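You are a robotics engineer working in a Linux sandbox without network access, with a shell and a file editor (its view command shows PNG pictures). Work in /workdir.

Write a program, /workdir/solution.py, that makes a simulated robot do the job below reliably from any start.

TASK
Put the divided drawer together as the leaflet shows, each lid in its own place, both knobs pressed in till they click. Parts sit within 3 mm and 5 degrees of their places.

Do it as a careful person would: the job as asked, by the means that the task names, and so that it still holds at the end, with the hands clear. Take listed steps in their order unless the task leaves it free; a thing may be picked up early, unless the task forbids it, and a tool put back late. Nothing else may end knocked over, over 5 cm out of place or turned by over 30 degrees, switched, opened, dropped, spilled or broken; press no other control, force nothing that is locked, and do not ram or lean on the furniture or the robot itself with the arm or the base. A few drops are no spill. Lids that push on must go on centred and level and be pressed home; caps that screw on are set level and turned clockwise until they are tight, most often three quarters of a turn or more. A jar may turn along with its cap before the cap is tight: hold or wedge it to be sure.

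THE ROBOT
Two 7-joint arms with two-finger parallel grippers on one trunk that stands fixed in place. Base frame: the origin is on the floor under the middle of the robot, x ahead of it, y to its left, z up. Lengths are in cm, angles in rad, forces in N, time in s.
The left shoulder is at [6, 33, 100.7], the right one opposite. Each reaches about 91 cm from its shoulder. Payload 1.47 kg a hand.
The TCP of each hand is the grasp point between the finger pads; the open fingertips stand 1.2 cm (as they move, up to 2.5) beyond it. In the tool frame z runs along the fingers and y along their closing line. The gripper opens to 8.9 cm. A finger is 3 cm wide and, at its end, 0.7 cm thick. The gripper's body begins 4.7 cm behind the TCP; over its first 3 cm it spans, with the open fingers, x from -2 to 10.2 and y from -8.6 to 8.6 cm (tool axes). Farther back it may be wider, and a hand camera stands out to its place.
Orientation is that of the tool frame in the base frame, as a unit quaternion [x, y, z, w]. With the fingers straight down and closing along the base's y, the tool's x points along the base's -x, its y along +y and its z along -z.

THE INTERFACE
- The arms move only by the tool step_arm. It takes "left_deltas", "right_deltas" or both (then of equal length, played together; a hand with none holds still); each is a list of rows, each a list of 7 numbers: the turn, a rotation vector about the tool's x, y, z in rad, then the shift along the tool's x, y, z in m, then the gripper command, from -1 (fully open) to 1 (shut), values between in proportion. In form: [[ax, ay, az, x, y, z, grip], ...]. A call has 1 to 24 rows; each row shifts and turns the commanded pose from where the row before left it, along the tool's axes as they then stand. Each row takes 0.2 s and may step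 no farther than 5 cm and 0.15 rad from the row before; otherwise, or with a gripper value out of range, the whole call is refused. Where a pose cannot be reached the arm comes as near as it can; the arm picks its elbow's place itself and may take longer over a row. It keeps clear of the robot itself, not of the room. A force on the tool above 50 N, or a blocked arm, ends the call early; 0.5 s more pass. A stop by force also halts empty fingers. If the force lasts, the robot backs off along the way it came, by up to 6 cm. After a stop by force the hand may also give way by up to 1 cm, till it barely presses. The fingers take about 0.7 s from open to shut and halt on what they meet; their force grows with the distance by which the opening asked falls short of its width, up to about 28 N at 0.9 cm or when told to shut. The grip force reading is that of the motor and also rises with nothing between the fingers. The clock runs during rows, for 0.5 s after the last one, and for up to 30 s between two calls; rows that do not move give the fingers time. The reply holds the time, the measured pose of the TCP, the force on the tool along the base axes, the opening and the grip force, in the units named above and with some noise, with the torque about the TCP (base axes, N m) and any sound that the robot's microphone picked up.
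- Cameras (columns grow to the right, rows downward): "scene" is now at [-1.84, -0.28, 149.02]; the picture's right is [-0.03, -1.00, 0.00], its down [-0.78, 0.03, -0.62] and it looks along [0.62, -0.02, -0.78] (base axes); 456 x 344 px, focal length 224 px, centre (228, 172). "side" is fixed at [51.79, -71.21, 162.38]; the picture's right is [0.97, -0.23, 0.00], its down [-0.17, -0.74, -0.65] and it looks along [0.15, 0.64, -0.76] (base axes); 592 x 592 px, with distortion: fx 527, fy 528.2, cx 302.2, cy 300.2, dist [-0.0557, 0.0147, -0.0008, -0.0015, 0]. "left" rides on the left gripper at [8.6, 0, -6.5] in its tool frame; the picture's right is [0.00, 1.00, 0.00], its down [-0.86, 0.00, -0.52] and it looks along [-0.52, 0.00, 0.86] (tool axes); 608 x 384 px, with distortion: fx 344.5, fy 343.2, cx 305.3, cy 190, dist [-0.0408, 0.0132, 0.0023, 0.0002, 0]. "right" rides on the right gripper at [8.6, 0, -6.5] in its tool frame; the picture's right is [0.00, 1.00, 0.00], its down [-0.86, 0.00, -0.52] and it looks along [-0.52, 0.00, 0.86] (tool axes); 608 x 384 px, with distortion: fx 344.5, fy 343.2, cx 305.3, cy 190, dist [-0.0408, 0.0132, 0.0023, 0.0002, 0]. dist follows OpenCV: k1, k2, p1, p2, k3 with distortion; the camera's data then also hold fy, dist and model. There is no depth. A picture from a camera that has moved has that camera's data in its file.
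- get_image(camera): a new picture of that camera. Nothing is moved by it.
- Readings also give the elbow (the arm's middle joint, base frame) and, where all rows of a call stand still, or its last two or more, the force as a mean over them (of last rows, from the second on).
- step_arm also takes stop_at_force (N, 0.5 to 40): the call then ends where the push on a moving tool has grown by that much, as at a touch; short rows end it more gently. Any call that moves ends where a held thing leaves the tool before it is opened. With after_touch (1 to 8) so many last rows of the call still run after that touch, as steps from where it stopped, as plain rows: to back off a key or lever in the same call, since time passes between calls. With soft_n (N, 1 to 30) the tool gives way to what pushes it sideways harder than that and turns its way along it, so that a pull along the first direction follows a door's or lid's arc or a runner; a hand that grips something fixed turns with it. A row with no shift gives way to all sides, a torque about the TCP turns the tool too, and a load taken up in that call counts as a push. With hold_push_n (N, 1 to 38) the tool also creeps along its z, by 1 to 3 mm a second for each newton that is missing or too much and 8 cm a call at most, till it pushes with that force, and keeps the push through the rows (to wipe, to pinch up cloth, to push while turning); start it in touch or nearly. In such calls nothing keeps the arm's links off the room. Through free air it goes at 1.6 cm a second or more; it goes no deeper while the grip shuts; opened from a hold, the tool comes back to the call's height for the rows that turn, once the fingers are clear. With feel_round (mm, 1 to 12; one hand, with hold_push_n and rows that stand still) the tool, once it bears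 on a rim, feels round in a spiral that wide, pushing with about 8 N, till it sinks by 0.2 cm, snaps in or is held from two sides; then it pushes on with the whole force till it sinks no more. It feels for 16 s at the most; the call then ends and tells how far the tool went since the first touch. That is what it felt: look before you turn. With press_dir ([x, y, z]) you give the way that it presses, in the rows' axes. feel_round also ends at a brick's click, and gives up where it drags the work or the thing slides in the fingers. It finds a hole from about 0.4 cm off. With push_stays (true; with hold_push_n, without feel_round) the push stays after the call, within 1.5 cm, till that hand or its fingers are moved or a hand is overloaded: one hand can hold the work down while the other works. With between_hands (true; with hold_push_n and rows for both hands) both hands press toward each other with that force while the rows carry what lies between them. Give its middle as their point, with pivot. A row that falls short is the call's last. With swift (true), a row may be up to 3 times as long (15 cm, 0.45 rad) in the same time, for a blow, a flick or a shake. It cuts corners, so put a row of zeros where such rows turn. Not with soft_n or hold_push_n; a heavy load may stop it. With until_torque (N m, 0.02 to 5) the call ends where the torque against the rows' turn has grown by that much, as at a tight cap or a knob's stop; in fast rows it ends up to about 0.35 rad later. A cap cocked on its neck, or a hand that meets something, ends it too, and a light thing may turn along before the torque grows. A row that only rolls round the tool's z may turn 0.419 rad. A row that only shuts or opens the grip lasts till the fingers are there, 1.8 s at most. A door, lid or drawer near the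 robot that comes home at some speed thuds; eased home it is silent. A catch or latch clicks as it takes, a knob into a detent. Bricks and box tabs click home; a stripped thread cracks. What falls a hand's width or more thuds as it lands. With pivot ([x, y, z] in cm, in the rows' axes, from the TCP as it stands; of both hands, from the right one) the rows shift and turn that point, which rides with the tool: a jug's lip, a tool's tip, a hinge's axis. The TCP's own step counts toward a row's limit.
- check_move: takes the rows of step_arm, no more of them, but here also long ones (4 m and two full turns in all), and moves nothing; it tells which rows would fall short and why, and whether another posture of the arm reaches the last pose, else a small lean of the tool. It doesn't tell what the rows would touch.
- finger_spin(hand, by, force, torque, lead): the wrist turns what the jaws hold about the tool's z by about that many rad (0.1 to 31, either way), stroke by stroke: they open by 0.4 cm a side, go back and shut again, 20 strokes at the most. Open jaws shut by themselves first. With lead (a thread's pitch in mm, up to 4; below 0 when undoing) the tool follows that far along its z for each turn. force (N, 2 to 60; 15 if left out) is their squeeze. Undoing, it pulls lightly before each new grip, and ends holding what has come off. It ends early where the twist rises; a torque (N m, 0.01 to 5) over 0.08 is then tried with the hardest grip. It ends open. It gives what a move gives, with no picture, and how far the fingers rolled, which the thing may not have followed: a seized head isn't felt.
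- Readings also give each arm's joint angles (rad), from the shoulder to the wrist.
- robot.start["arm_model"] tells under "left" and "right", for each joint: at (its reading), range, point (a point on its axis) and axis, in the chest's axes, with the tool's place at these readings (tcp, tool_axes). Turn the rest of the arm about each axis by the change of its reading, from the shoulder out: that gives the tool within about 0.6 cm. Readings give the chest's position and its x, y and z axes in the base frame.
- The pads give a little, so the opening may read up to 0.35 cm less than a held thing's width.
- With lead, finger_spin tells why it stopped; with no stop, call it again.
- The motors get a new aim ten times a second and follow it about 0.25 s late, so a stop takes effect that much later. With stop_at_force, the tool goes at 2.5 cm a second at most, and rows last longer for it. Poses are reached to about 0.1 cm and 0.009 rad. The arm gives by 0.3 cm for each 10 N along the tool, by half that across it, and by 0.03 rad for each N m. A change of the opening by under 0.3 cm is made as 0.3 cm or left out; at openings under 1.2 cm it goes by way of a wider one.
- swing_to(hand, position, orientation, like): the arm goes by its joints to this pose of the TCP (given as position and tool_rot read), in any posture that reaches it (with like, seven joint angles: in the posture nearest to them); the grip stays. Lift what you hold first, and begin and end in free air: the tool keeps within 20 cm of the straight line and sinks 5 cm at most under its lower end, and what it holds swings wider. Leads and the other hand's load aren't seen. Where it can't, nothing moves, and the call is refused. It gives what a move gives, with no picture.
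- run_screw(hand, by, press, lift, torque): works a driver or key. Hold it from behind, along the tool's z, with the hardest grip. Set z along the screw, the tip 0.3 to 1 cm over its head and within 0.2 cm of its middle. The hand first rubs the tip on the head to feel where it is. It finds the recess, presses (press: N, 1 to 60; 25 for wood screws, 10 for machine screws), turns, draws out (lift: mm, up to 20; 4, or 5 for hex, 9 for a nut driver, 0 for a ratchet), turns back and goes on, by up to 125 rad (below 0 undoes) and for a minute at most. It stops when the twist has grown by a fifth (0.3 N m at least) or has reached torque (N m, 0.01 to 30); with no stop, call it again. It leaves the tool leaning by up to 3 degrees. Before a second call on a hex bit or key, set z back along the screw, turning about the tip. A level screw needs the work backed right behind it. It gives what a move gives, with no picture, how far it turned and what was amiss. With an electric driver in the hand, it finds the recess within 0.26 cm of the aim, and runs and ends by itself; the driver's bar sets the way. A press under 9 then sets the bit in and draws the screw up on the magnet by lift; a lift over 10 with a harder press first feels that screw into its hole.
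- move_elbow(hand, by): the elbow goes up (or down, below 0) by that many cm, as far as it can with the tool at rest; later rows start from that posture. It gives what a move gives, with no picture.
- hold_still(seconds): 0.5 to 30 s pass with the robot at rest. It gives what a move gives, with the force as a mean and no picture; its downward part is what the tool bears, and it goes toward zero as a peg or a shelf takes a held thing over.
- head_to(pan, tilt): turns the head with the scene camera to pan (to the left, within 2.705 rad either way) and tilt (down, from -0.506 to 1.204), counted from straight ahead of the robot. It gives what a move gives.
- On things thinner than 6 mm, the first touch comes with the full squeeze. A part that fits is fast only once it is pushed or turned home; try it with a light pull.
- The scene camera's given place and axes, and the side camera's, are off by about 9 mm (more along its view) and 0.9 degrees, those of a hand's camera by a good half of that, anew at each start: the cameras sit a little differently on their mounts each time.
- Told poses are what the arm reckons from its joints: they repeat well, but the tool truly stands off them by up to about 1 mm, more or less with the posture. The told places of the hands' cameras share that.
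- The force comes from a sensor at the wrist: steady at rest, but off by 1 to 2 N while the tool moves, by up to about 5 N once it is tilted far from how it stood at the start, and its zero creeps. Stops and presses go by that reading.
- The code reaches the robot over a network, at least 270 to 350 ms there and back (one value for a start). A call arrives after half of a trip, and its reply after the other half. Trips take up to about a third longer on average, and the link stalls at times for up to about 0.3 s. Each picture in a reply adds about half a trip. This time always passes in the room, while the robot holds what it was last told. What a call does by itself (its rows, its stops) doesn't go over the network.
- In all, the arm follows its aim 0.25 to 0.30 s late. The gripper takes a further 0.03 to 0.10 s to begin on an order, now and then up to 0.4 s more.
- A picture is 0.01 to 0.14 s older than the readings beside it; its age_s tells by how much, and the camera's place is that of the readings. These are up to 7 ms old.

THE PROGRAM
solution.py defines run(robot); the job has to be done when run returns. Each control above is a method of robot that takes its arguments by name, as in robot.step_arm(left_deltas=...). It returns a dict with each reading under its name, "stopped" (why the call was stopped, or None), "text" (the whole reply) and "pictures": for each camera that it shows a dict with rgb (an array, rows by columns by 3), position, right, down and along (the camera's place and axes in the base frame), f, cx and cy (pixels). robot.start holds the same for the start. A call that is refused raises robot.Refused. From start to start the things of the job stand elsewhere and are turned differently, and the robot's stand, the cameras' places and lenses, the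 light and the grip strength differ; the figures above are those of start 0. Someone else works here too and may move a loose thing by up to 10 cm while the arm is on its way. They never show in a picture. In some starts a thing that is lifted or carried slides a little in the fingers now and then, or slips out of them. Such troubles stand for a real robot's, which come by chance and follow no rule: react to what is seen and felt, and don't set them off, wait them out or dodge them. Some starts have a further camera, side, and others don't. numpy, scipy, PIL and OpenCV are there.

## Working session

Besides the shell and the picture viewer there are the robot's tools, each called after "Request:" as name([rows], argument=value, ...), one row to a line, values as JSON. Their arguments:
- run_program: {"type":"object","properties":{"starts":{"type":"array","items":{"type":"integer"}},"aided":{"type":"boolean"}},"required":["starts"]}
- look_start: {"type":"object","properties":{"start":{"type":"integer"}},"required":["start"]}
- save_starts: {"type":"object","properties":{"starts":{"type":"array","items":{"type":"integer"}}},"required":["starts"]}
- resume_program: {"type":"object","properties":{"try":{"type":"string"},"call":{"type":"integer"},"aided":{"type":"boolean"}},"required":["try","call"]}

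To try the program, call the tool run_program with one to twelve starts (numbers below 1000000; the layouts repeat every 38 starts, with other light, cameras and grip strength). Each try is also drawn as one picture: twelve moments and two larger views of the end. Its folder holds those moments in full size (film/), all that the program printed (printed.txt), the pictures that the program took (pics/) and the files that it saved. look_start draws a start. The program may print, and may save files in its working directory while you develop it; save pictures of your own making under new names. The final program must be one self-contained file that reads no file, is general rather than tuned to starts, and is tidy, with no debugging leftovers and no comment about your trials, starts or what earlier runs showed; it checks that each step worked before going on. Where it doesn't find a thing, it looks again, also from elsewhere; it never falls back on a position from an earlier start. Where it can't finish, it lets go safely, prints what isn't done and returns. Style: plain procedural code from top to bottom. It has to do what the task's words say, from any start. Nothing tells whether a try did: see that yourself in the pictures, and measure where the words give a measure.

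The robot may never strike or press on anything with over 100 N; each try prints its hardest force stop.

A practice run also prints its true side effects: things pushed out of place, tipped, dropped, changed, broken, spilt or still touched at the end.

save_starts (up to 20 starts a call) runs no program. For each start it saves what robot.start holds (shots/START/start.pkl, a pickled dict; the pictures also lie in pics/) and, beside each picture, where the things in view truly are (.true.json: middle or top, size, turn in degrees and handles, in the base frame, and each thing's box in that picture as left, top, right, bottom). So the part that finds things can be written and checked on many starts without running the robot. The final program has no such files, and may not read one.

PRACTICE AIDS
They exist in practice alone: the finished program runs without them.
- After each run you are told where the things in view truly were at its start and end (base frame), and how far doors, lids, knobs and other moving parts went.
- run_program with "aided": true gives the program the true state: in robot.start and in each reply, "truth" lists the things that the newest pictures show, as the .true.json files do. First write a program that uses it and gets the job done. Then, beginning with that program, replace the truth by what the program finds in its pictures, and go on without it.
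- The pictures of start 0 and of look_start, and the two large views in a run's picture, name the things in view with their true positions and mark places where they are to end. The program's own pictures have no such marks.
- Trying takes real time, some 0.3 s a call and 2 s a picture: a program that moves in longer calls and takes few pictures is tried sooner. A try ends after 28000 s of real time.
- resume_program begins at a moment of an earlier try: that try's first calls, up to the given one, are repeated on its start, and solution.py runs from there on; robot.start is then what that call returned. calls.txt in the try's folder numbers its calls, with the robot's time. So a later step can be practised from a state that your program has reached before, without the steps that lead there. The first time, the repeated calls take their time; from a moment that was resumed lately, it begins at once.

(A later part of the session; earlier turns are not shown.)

```bash
cd /workdir; cat src/70_assembly.py | tail -n +261; cat src/90_run.py; cat dev/r0.py
```

```text
    return free


def slide_down(hand, goal):
    """Lowers a board into its grooves, in short steps where its foot passes a rim.

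    A few newtons on one end would turn a long board in the fingers, so each step is felt at rest.
    """
    thing = held_by(hand)
    rises = [rim - thing["home"][2, 3] for rim in RIMS[thing["name"].split()[0]]]
    if thing["name"] in ENDS:
        free = start_tails(hand, goal)
    else:
        hover(hand, shift(z=rises[0] + 0.8) @ goal)
        free = load(hand)
    note("  over", tw(inverse(goal) @ place(thing)))
    stuck_at, tries = np.inf, 0
    for _ in range(80):
        height, push = place(thing)[2, 3] - goal[2, 3], load(hand) - free
        if push[2] > 2 or np.linalg.norm(push[3:5]) > 14: note("  step", tw(inverse(goal) @ place(thing)), push)
        if push[2] < 3.5 and np.linalg.norm(push[3:5]) < 17:
            rise = max([rise for rise in rises if rise < height + 0.5] + [0])
            if height > rise + 1.1:
                if touch(hand, [0, 0, rise + 0.7 - height], 5, pace=0.25):
                    rises.append(place(thing)[2, 3] - goal[2, 3])
                play(hand, [], rest=2)
            else:
                nudge(hand, [0, 0, -0.17], rest=3)
            continue
        tries, stuck_at = tries + 1 if stuck_at - height < 0.3 else 0, height
        if height < 0.3 or height < 0.85 and tries == 2:
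            return
        if tries == 6:
            break
        if tries == 0 and follow_slide(look(hand), thing):
            nudge(hand, [0, 0, 0.3], rest=3)
            continue
        if thing["name"] == "front" and abs(height - FLOOR) < 0.3:
            nudge(hand, [0, 0, 0.25], [0, 0, 0.25] - 0.18 * goal[:3, 1], rest=3)
        else:
            sweep(hand, goal, push, tries)
    raise Setback(f"the {thing['name']} does not go down its grooves")


def set_lid(hand, goal):
    """Lowers a lid into its cell. If it lands on the middle lid's edge, it is shifted away from that."""
    thing = held_by(hand)
    away = np.sign(thing["home"][1, 3]) * job.things["bottom"]["T"][:3, 1] * [1, 1, 0]
    hover(hand, shift(*(0.06 * away + [0, 0, 1.6])) @ goal)
    for _ in range(3):
        landed = touch(hand, [0, 0, goal[2, 3] - 0.7 - place(thing)[2, 3]], 5)
        follow_slide(look(hand), thing)
        note("  lid", tw(inverse(goal) @ place(thing)), load(hand))
        if landed and place(thing)[2, 3] < goal[2, 3] + 0.3:
            return
        nudge(hand, [0, 0, 0.5], 0.13 * away + [0, 0, 0.5])
    raise Setback(f"the {thing['name']} does not go into its cell")


def push_drawer_back(behind):
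    """Pushes the drawer by its front till that stands so far behind the knobs' holder, to make room for the knobs.

    That also brings the front up against the bottom.
    """
    bottom, front = job.things["bottom"], job.things["front"]
    goal = job.things["holder"]["T"][0, 3] + behind
    for _ in range(7):
        way = goal - place(front)[0, 3]
        if way < 1.5:
            return
        start = pinch(4.5, apply(place(front), [0, -FRONT_WALL / 2 - 2.8, 3.3]), heading(bottom["T"]), 12)
        hand = nearer_hand(start[:3, 3])
        set_opening(hand, 4.5)
        travel(hand, start, rest=0)
        nudge(hand, [way + 1.3, 0, 0], pace=0.4, stop_at_force=15)
        bottom["T"] = shift(x=tool(hand)[0, 3] - start[0, 3] - 1.3) @ bottom["T"]
        nudge(hand, [-1.5, 0, 0], [-1.5, 0, 6], pace=0.8, rest=0)
        set_opening(hand, OPEN)
        find_drawer()
    raise Setback("the drawer does not slide back")


def set_knob(hand, goal):
    """Feels a knob's peg into its hole in short steps, since a few newtons push the drawer away.

    Where the peg catches, it is aimed anew the way that the hole's rim pushes it.
    """
    knob = held_by(hand)

    def feel(*aim):
        move(hand, goal @ shift(*aim) @ inverse(knob["T"]), pace=0.2, rest=3)
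        return force(hand) @ goal[:3, :3]

    hover(hand, goal @ shift(-2.0))
    depth, end, aim = -1.5, -0.55, np.array([0, 0.07])
    free, blind = feel(depth, *aim), [(0, 0.15), (0, -0.3), (0.15, 0.15), (-0.3, 0), (0.15, 0.15)]
    while depth < end and blind:
        depth += 0.2
        push = feel(depth, *aim) - free
        note("  knob", depth, aim, tw(inverse(goal) @ place(knob))[:3], push)
        if -push[0] > 1.6:
            guide = np.linalg.norm(push[1:])
            aim = aim + (0.11 * push[1:] / guide if guide > 0.9 else blind[0])
            depth, end, blind = depth - 0.2, max(end, depth + 0.3), blind[1:]
            feel(depth - 0.05, *aim)
        else:
            aim = aim + 0.03 * push[1:]
    grasped = depth >= end and (feel(depth, aim[0] - 0.23, aim[1]) - feel(depth, aim[0] + 0.23, aim[1]))[1]
    note("  wiggle", grasped)
    if grasped < 1.4:
        nudge(hand, -2.2 * goal[:3, 0], pace=0.3, rest=0)
        raise Setback(f"the {knob['name']} misses its hole")
    feel(depth + 0.75, *aim)
    note("  pushed", force(hand) @ goal[:3, :3] - free)
    job.things["bottom"]["T"] = shift(*((depth + 0.8) * goal[:3, 0])) @ job.things["bottom"]["T"]


def press_knob(knob):
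    """Squeezes a knob till it clicks, with one finger on its head and the other inside the drawer.

    The fingers close a little behind its middle, so that they never draw the front off the bottom.
    """
    span = KNOB_COLLAR - KNOB_END + FRONT_WALL
    tips = apply(seat(knob["home"], ["front"]), [KNOB_END + span / 2 + 0.25, 0, -1.0])
    yaw = heading(job.things["bottom"]["T"])
    hand, target = max(((hand, pinch(span, tips, yaw + side)) for hand in free_hands() for side in (90, -90)),
                       key=lambda option: min(reach_left(*option), 8) + (option[0] == job.busy))
    set_opening(hand, span + 2.6)
    travel(hand, target)
    heard = []
    for width in (span + 0.8, span + 0.3, 0):
        set_opening(hand, width)
        heard.append(job.reading.get("heard"))
        play(hand, [], rest=3)
        heard.append(job.reading.get("heard"))
        note("  squeeze", width, opening(hand), job.reading[hand + "_grasp_force"], force(hand), str(heard))
    set_opening(hand, span + 1.4)
    nudge(hand, [0, 0, 6], pace=1, rest=0)
    set_opening(hand, OPEN)
    if not any(sound in str(heard) for sound in ("snap", "click")):
        raise Setback(f"the {knob['name']} has not clicked")


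# ---------------------------------------------------------------- putting the parts in

def steps():
    """The leaflet's steps 2 to 7: the parts, their homes in the drawer and the parts that hold them."""
    yield ["left side"], [shift(MIDDLE, (INNER_WIDTH + WALL) / 2)], ["bottom"]
    yield ["right side"], [shift(MIDDLE, -(INNER_WIDTH + WALL) / 2)], ["bottom"]
    yield ["back"], [shift(MIDDLE + (INNER_DEPTH + WALL) / 2, 0, FLOOR) @ turn(z=90)], SIDES
    yield ["front"], [shift(MIDDLE - (INNER_DEPTH + FRONT_WALL) / 2) @ turn(z=-90)], SIDES
    yield (["long divider 1", "long divider 2"],
           [shift(MIDDLE + x, 0, FLOOR) @ turn(z=yaw) for x in ROWS for yaw in (90, -90)], SIDES)
    for k, y in enumerate(COLUMNS[::-1]):
        yield [f"short divider {k + 1}"], [shift(MIDDLE, y, FLOOR) @ turn(z=yaw) for yaw in (0, 180)], ENDS
    for name, y in (("maple lid", 0), ("walnut lid", PITCH), ("cherry lid", -PITCH)):
        yield [name], [shift(MIDDLE, y, FLOOR + DIVIDER_HEIGHT - LID_PLUG) @ turn(z=yaw) for yaw in range(0, 360, 90)], SIDES


def fetch(things, homes, hosts):
    """Takes the handiest of the parts, and gives it the handiest of the homes that are still free."""
    homes = [home for home in homes if all(distance(home, part["home"]) > 1 for part in drawer_parts() if is_placed(part))]
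    goals = [seat(home, hosts) for home in homes]
    things = [thing for thing in things if thing.get("astray") or thing.get("missing") or thing["parent"] is None] or things
    for thing in things:
        thing["goals"] = goals
        find_part(thing)
    for _ in range(2):
        plans = [(plan, thing) for thing in things for plan in [plan_grasp(thing, goals, 7)] if plan]
        if plans:
            break
        if "knob" in things[0]["name"]:
            push_drawer_back(10)
            raise Setback(f"there is no room at the {things[0]['name']}")
        set_aside(things[0], goals)
    if not plans:
        raise Setback(f"the {things[0]['name']} is out of reach")
    (_, hand, grasp, goal), thing = min(plans, key=lambda entry: entry[0][0])
    thing["home"] = next(home for home, other in zip(homes, goals) if other is goal)
    note("PUT", thing["name"], hand, _, tw(grasp), tw(thing["home"]))
    if job.busy == hand:
        park(hand)
    take(hand, thing, grasp)
    thing["ready"] = True
    return thing


def put_in(names, homes, hosts):
    """Puts one of the named parts in its place and returns it. It may be in a hand from an earlier try."""
    clear_hands(names)
    things = [job.things[name] for name in names if not is_placed(job.things[name])]
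    thing = next((thing for thing in things if thing["parent"] in HANDS), None) or fetch(things, homes, hosts)
    hand, name, low, high = thing["parent"], thing["name"], thing["model"]["low"], thing["model"]["high"]
    if "side" in name:
        spots, close = [[0, 0, FLOOR]], slide_on
    elif "lid" in name:
        spots, close = [[0, 0, 0]], set_lid
    elif "knob" in name:
        spots, close = [[KNOB_TIP, 0, WALL_TOP - HOLE_HEIGHT]], set_knob
    else:
        spots, close = [[low[0], 0, high[2]], [high[0], 0, high[2]]], slide_down
    sight(hand, seat(thing["home"], hosts), spots)
    thing["ready"] = "knob" in name
    close(hand, seat(thing["home"], hosts))
    let_go(hand, job.things["bottom"])
    inspect(hand, thing, hosts)
    return thing


def open_steps():
    return [step for step in steps() if not all(is_placed(job.things[name]) for name in step[0])]


def put_next():
    put_in(*open_steps()[0])


# ---------------------------------------------------------------- the job

def begin(robot):
    job.__dict__.clear()
    job.robot, job.reading, job.busy = robot, robot.start, None
    job.grips = {hand: -1.0 for hand in HANDS}
    job.mounts = {hand: dict(body("mount", None, np.eye(4)), rest=np.eye(4)) for hand in HANDS}
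    job.offsets = {hand: [] for hand in HANDS}
    job.models, job.grippers, job.things = make_models(), {}, {}


def back_off():
    """Lifts the hands slowly out of what they were doing, sees if they still hold their parts, and parks them."""
    for hand in sorted(HANDS, key=lambda hand: hand != job.busy):
        if hand != job.busy and distance(tool(hand), parking(hand)) < 3:
            continue
        thing, start = held_by(hand), tool(hand)
        nudge(hand, [0, 0, max(0, TABLE + 12 - lowest(hand, start))], pace=0.5, rest=3, stop_at_force=20)
        if thing and opening(hand) < 0.3:
            thing["T"], thing["parent"], thing["missing"] = start @ thing["T"], None, True
        park(hand)
        if not held_by(hand):
            set_opening(hand, OPEN)


def recover():
    """Takes up what has fallen and finds the drawer anew. Its sides are checked too, until the back holds them."""
    back_off()
    for thing in job.things.values():
        if thing["parent"] is None:
            find_part(thing)
    if "home" not in job.things.get("bottom", {}):
        return
    if len(drawer_parts()) == 1:
        return lay_bottom()
    find_drawer()
    for name in SIDES:
        if is_placed(job.things[name]) and not is_placed(job.things["back"]):
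            inspect(nearer_hand(place(job.things[name])[:3, 3]), job.things[name], ["bottom"])


def insist(step, *arguments):
    """Does a step; after a setback, backs off, finds the drawer anew and tries again."""
    for attempt in range(8):
        try:
            if attempt:
                recover()
            return step(*arguments)
        except Setback as setback:
            note("SETBACK", setback)
            trouble = setback
    raise trouble


def give_up(trouble):
    left = [name for name, thing in job.things.items() if name not in ("bottom", "holder", "leaflet") and "rack" not in name
            and (not is_placed(thing) or "knob" in name and not thing.get("clicked"))]
    print(f"Not finished: {trouble}. Not in place: {', '.join(left) or 'all parts'}.")
    try:
        back_off()
        clear_hands()
        back_off()
    except (Setback, job.robot.Refused) as setback:
        print(f"The hands could not be cleared: {setback}.")


def build():
    for hand in HANDS:
        insist(unwind, hand)
    for hand in HANDS:
        insist(find_rack, hand)
    insist(find_leaflet)
    for hand in HANDS:
        insist(calibrate, hand)
    insist(measure_leaflet)
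    insist(find_loose_parts)
    checkpoint("survey")
    insist(lay_bottom)
    checkpoint("bottom")
    finish()


def finish():
    for _ in range(20):
        if open_steps():
            insist(put_next)
            checkpoint(f"s{len(drawer_parts()) - 2}")
    if open_steps():
        raise Setback("the sides do not stay on the bottom")
    insist(push_drawer_back, 6)
    face = MIDDLE - INNER_DEPTH / 2 - FRONT_WALL
    for _ in KNOBS:
        knob = insist(put_in, KNOBS, [shift(face - KNOB_COLLAR, y, HOLE_HEIGHT) for y in (PITCH, -PITCH)], ["front"])
        insist(press_knob, knob)
        knob["clicked"] = True
        checkpoint(f"s{len(drawer_parts()) - 2}")
    insist(back_off)


def run(robot):
    begin(robot)
    try:
        build()
        print("The drawer is put together.")
    except (Setback, robot.Refused) as trouble:
        give_up(trouble)
```

```bash
cd /workdir; cat src/10_geometry.py src/40_arms.py
```

```text
"""Puts the divided drawer together as its leaflet shows.

Every part is known by a solid model. The hand cameras are calibrated on the racks, and the
models' edges are fitted to their pictures to find the parts on the table, in the fingers and in
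the drawer. The joints are then closed by touch, and each is checked before the next step.
Lengths are in cm; poses are 4 x 4 matrices in the base frame unless said otherwise.
"""
import itertools
import types

import cv2
import numpy as np
from scipy.spatial import ConvexHull
from scipy.spatial.transform import Rotation


# ---------------------------------------------------------------- poses

def rotation(vector):
    angle = np.linalg.norm(vector)
    if angle < 1e-12:
        return np.eye(3)
    x, y, z = np.asarray(vector) / angle
    k = np.array([[0, -z, y], [z, 0, -x], [-y, x, 0]])
    return np.eye(3) + np.sin(angle) * k + (1 - np.cos(angle)) * k @ k


def rotation_vector(matrix):
    return Rotation.from_matrix(matrix[:3, :3]).as_rotvec()


def pose(matrix, position):
    result = np.eye(4)
    result[:3, :3] = matrix
    result[:3, 3] = position
    return result


def shift(x=0.0, y=0.0, z=0.0):
    return pose(np.eye(3), [x, y, z])


def turn(x=0.0, y=0.0, z=0.0):
    """The turn by a rotation vector given in degrees."""
    return pose(rotation(np.radians([x, y, z])), 0)


def inverse(T):
    return pose(T[:3, :3].T, -T[:3, :3].T @ T[:3, 3])


def apply(T, points):
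    return np.asarray(points, float) @ T[:3, :3].T + T[:3, 3]


def from_twist(twist):
    return pose(rotation(twist[3:]), twist[:3])


def to_twist(T):
    return np.r_[T[:3, 3], rotation_vector(T)]


def heading(T):
    return np.degrees(np.arctan2(T[1, 0], T[0, 0]))


def wrap(angle, period=360.0):
    return (angle + period / 2) % period - period / 2


def distance(A, B):
    return np.linalg.norm(A[:3, 3] - B[:3, 3])


def angle_between(A, B):
    return np.degrees(np.linalg.norm(rotation_vector(inverse(A) @ B)))


def between(A, B, share):
    return pose(A[:3, :3] @ rotation(share * rotation_vector(inverse(A) @ B)),
                A[:3, 3] + share * (B[:3, 3] - A[:3, 3]))


# ---------------------------------------------------------------- solids made of convex pieces

MOST_FACES = 14


def box(xs, ys, zs):
    return np.array(list(itertools.product(xs, ys, zs)), float)


def faces_of(corners):
    """Rows (normal, offset) that are negative inside the piece, padded to one length."""
    faces = []
    for face in ConvexHull(corners).equations:
        if not any(np.abs(face - other).max() < 1e-5 for other in faces):
            faces.append(face)
    return np.array(faces + [[0, 0, 0, -1e3]] * (MOST_FACES - len(faces)))


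def depth_inside(faces, points):
    """How far each point lies inside the union of the pieces; below zero, about how far outside."""
    return -(faces[..., :3] @ points.T + faces[..., 3:]).max(1).min(0)


def solid(pieces, spacing=0.22, plain=()):
    """The pieces' faces, and points with tangents along the true edges of their union.

    Pieces in `plain` hide things and stand in the way, but give no edges.
    """
    faces = np.array([faces_of(piece) for piece in list(pieces) + list(plain)])
    points, tangents, edges = [np.zeros((0, 3))], [np.zeros((0, 3))], [np.zeros(0, int)]
    ring = np.radians(np.arange(3, 360, 10))
    for corners, own in zip(pieces, faces):
        touching = np.abs(corners @ own[:, :3].T + own[:, 3]) < 1e-5
        for i, j in itertools.combinations(range(len(corners)), 2):
            length = np.linalg.norm(corners[j] - corners[i])
            if (touching[i] & touching[j]).sum() < 2 or length < 0.29:
                continue
            tangent = (corners[j] - corners[i]) / length
            count = max(2, int(round(length / spacing)))
            along = corners[i] + np.outer(np.linspace(0.13, length - 0.13, count), tangent)
            normal = own[touching[i] & touching[j]][0, :3]
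            around = 0.02 * (np.outer(np.cos(ring), normal) + np.outer(np.sin(ring), np.cross(tangent, normal)))
            filled = (depth_inside(faces, (along[:, None] + around).reshape(-1, 3)) > 0).reshape(count, -1).sum(1)
            along = along[(np.abs(filled - 18) > 2) & (filled < 34)]
            points.append(along)
            tangents.append(np.tile(tangent, (len(along), 1)))
            edges.append(np.full(len(along), len(edges)))
    points, tangents, edges = np.vstack(points), np.vstack(tangents), np.concatenate(edges)
    _, first = np.unique(np.round(points, 2) + 0.0, axis=0, return_index=True)
    first.sort()
    corners = np.vstack(list(pieces) + list(plain))
    return dict(pieces=list(pieces) + list(plain), faces=faces, points=points[first], tangents=tangents[first],
                edges=edges[first], corners=corners, low=corners.min(0), high=corners.max(0))


def bounds_of(model):
    """The middle and the half sizes of the model's main block."""
    corners = np.vstack(model["pieces"][:model.get("main")])
    return (corners.max(0) + corners.min(0)) / 2, (corners.max(0) - corners.min(0)) / 2


# ---------------------------------------------------------------- the arms

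HANDS = ("left", "right")
SHOULDERS = dict(left=np.array([6, 33, 100.7]), right=np.array([6, -33, 100.7]))
PARKING = np.array([32, 43, 106])
POSTURE = [0.5, 0.1, -0.3, 1.7, 0, 1, 0]
STRAIGHT_ELBOW = 0.4
DOWN = turn(x=180)
OPEN = 8.86
CAMERA_LEAN = 31.15
TABLE = 74.0

job = types.SimpleNamespace()


class Setback(Exception):
    """A step went wrong; it may be tried again after a new look."""


def tool(hand):
    return pose(Rotation.from_quat(job.reading[hand + "_tool_rot"]).as_matrix(), job.reading[hand + "_position"])


def tools():
    return {hand: tool(hand) for hand in HANDS}


def opening(hand):
    return job.reading[hand + "_gripper_width"]


def force(hand):
    return np.array(job.reading.get(hand + "_mean force", job.reading[hand + "_ft_force"]))


def place(thing):
    return place_of(thing, tools())


def pointing(yaw=0.0, tilt=0.0):
    """The fingers point down, the camera stands toward `yaw`, and the tips swing toward it by `tilt`."""
    return turn(z=yaw) @ turn(y=-tilt) @ DOWN


def bearing(hand, point):
    offset = np.asarray(point) - SHOULDERS[hand]
    return np.degrees(np.arctan2(offset[1], offset[0]))


def facing(T):
    """The yaw of a tool pose, as `pointing` counts it."""
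    return heading(T @ turn(z=90)) + 90


def roll(hand, T):
    """About how far the last joint stands from the middle of its range, in degrees."""
    return wrap(facing(T) - bearing(hand, apply(T, [0, 0, -24.7])))


def reach_left(hand, T):
    """How much farther the arm could go at this pose of the tool, with its elbow bent and the other arm parked."""
    wrist = inverse(T)[:3] @ np.r_[SHOULDERS[hand], 1] - [0, 0, -24.7]
    span = np.hypot(np.hypot(wrist[0], wrist[1]) - 7.6, wrist[2])
    apart = np.hypot(T[0, 3] - PARKING[0], T[1, 3] + np.sign(SHOULDERS[hand][1]) * PARKING[1])
    return min(64.3 - span, span - 14, (150 - abs(roll(hand, T))) / 3, apart - 19)


def gripper_at(width):
    key = round(2 * width) / 2
    if key not in job.grippers:
        job.grippers[key] = gripper_model(key)
    return job.grippers[key]


def gap(model, T, things):
    """About the least distance between a model at T and the things; below 0 they overlap."""
    least = 5.0
    for thing in things:
        other, relative = thing["model"], inverse(T) @ place(thing)
        for a, b, M in ((model, other, relative), (other, model, inverse(relative))):
            points = apply(M, np.r_[b["corners"], b["points"][::2]])
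            points = points[((points > a["low"] - least) & (points < a["high"] + least)).all(1)]
            if len(points):
                least = min(least, -depth_inside(a["faces"], points).max())
    return least


def room(T, width, but=()):
    """The gap between the gripper at T and the table or what stands on it."""
    model = gripper_at(width)
    standing = [thing for thing in job.things.values() if not chain(thing)[1] and all(thing is not b for b in but)]
    return min(gap(model, T, standing), apply(T, model["corners"])[:, 2].min() - TABLE)


def line(start, end, pace):
    count = int(np.ceil(max(distance(start, end) / pace, angle_between(start, end) / min(7.0, 6 * pace), 1e-6)))
    return [between(start, end, (k + 1) / count) for k in range(count)]


def play(hand, poses, rest=0, **options):
    """Leads the tool from where it is through the poses. Tells why it was stopped, if it was."""
    poses = [tool(hand)] + list(poses)
    twists = [to_twist(inverse(a) @ b) for a, b in zip(poses, poses[1:])] + [np.zeros(6)] * rest
    rows = [[*map(float, twist[3:]), *map(float, twist[:3] / 100), job.grips[hand]] for twist in twists]
    for first in range(0, len(rows), 24):
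        job.reading = job.robot.step_arm(**{hand + "_deltas": rows[first:first + 24]}, **options)
        if job.reading["stopped"]:
            if held_by(hand) and "left the tool" in job.reading["stopped"]:
                held_by(hand)["ready"] = False
            return job.reading["stopped"]
    return None


def move(hand, *targets, pace=3.5, rest=0, **options):
    """Straight lines through the targets, `pace` cm a row."""
    starts = (tool(hand),) + targets
    return play(hand, [T for a, b in zip(starts, targets) for T in line(a, b, pace)], rest, **options)


def go(hand, *targets, **options):
    """A move through free air, which must arrive."""
    for _ in range(3):
        stopped = move(hand, *targets, **options)
        if stopped and (held_by(hand) or "left the tool" not in stopped):
            raise Setback(f"the {hand} arm was stopped: {stopped}")
        targets = targets if stopped else targets[-1:]
        if distance(tool(hand), targets[-1]) < 0.5 and angle_between(tool(hand), targets[-1]) < 1.5:
            return
    raise Setback(f"the {hand} arm does not get there")


def set_opening(hand, width):
    job.grips[hand] = float(np.clip(1 - 2 * width / OPEN, -1, 1))
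    play(hand, [], rest=1)


def held_by(hand):
    return next((thing for thing in job.things.values() if thing["parent"] == hand), None)


def free_hands():
    return [hand for hand in HANDS if not held_by(hand)]


def lowest(hand, T):
    """The height of the lowest point of the gripper and what it holds, with the tool at T."""
    corners, thing = gripper_at(opening(hand))["corners"], held_by(hand)
    if thing:
        corners = np.r_[corners, apply(thing["T"], thing["model"]["corners"])]
    return apply(T, corners)[:, 2].min()


def slack(hand, T):
    """How far a held board could still slide down in the fingers, with the tool at T."""
    thing = held_by(hand)
    if not thing or not is_board(thing):
        return 0.0
    top = apply(T @ thing["T"], thing["model"]["corners"])[:, 2].max()
    return np.clip(top - apply(T, gripper_at(opening(hand))["corners"])[:, 2].min(), 0, 3.3)


def lifted(hand, T, height):
    """T raised until all hangs at least `height` over the table, and drawn in if the arm needs that.

    A board is kept so high that it clears the drawer however far it slides.
    """
    if held_by(hand):
        height = max(height, WALL_TOP + 0.5 + slack(hand, T))
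    T = shift(z=max(0, TABLE + height - lowest(hand, T))) @ T
    inward = (SHOULDERS[hand] - T[:3, 3]) * [1, 1, 0]
    for _ in range(12):
        if reach_left(hand, T) > 0.5 or np.linalg.norm(inward) < 45:
            break
        T = shift(*(inward / np.linalg.norm(inward))) @ T
    return T


def clear_of_leaflet(hand, poses):
    if "leaflet" not in job.things:
        return True
    leaflet, thing = [job.things["leaflet"]], held_by(hand)
    return all(gap(gripper_at(opening(hand)), T, leaflet) > 1 and (not thing or gap(thing["model"], T @ thing["T"], leaflet) > 1)
               for a, b in zip(poses, poses[1:]) for T in line(a, b, 3.0))


def travel(hand, target, height=10.0, rest=2):
    """Goes up, over everything on the table, and down to the target; the other arm makes way.

    A held part is kept away from the table's near edge.
    """
    other = HANDS[hand == "left"]
    if job.busy == other:
        park(other)
    job.busy = hand
    start, end = lifted(hand, tool(hand), height), lifted(hand, target, height)
    middle = between(start, end, 0.5)
    halfway = (roll(hand, start) + roll(hand, end)) / 2
    if abs(halfway - roll(hand, middle)) > 60:
        middle = pose(pointing(bearing(hand, middle[:3, 3]) + halfway)[:3, :3], middle[:3, 3])
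    if held_by(hand) and distance(start, end) > 12:
        middle[0, 3] = max(start[0, 3], end[0, 3])
    middle = lifted(hand, middle, height)
    for back in (0, 6, 12, 20):
        way = [start, shift(x=-back) @ middle, end]
        if clear_of_leaflet(hand, way):
            break
    way = [T for T in way if distance(T, tool(hand)) > 0.3 or angle_between(T, tool(hand)) > 2]
    if distance(end, target) < 1.5:
        return go(hand, *way, target, rest=rest)
    if way:
        go(hand, *way)
    go(hand, target, pace=1.2, rest=rest, stop_at_force=10)


def parking(hand):
    return shift(*(PARKING * [1, np.sign(SHOULDERS[hand][1]), 1])) @ pointing()


def park(hand):
    """Takes the arm out of the other one's way. A held part is kept over the table."""
    job.busy, bent = hand, job.reading[hand + "_joint angles"][3] > STRAIGHT_ELBOW
    if held_by(hand) and bent:
        x, y, _ = job.things[hand + " rack"]["T"][:3, 3]
        travel(hand, lifted(hand, shift(x - 9, y + SHOULDERS[hand][1] / 4, TABLE) @ pointing(), 12), 12, rest=0)
    else:
        if bent:
            travel(hand, parking(hand), rest=0)
        unwind(hand)
    job.busy = None


def unwind(hand):
    """From any posture to the parking place, with the elbow up and the last joint in the middle of its range."""
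    T = parking(hand)
    if tool(hand)[2, 3] < T[2, 3] - 1:
        move(hand, shift(z=T[2, 3] - tool(hand)[2, 3]) @ tool(hand))
    for _ in range(2):
        try:
            job.reading = job.robot.swing_to(hand=hand, position=T[:3, 3].tolist(), like=POSTURE,
                                             orientation=Rotation.from_matrix(T[:3, :3]).as_quat().tolist())
            return
        except job.robot.Refused:
            move(hand, pose(tool(hand)[:3, :3], T[:3, 3]))
    side = np.sign(job.reading[hand + "_joint angles"][6] * SHOULDERS[hand][1])
    go(hand, pose(pointing(90 * side)[:3, :3], T[:3, 3]), T)


# ---------------------------------------------------------------- looking

def look(hand):
    """A picture from the hand's camera, made ready for fitting.

    The camera's pose is told more finely than the tool's, so the tool's is worked out from it.
    """
    picture = job.robot.get_image(camera=hand)["pictures"][hand]
    fingers = body("fingers", gripper_at(opening(hand))["fingers"], np.eye(4), hand)
    view = make_view(picture, job.mounts[hand], tools(), hand, [fingers])
    job.offsets[hand].append(to_twist(inverse(tool(hand) @ CAMERA_MOUNT) @ view["told"]))
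    view["hands"][hand] = view["told"] @ inverse(CAMERA_MOUNT @ from_twist(np.mean(job.offsets[hand], 0)))
    return view


def viewpoint(hand, target, away, yaw=0.0, lean=0.0):
    """A tool pose whose camera looks down at the target from `away` cm, leaning toward the arm if need be.

    With `lean` above 0 the camera looks toward its own side, below 0 toward the fingers' side.
    """
    axis = apply(turn(z=bearing(hand, target)), [0, -1, 0])
    for extra in (0, 8, -8, 16, -16, 24, -24, 32, 40, 48):
        T = turn(*(extra * axis)) @ pointing(yaw, CAMERA_LEAN + lean)
        camera = T @ CAMERA_MOUNT
        T = shift(*(np.asarray(target) - away * camera[:3, 2] - camera[:3, 3])) @ T
        if reach_left(hand, T) > 1 and room(T, opening(hand)) > 2:
            return T
    return None


def look_at(hand, target, away, yaw=0.0, lean=0.0):
    """A list of one view, or an empty list if the camera cannot get there."""
    T = viewpoint(hand, target, away, yaw, lean)
    if T is None:
        return []
    travel(hand, T)
    return [look(hand)]


def refine(views, targets, free, reaches=(6, 3, 2)):
    """Fits the free bodies; each view may be off by as much as the arm's readings are."""
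    errors = [(view["error"], [0.02] * 3 + [0.04] * 3) for view in views[:-1]]
    return fit(views, targets, list(job.things.values()), list(free) + errors, reaches)
```

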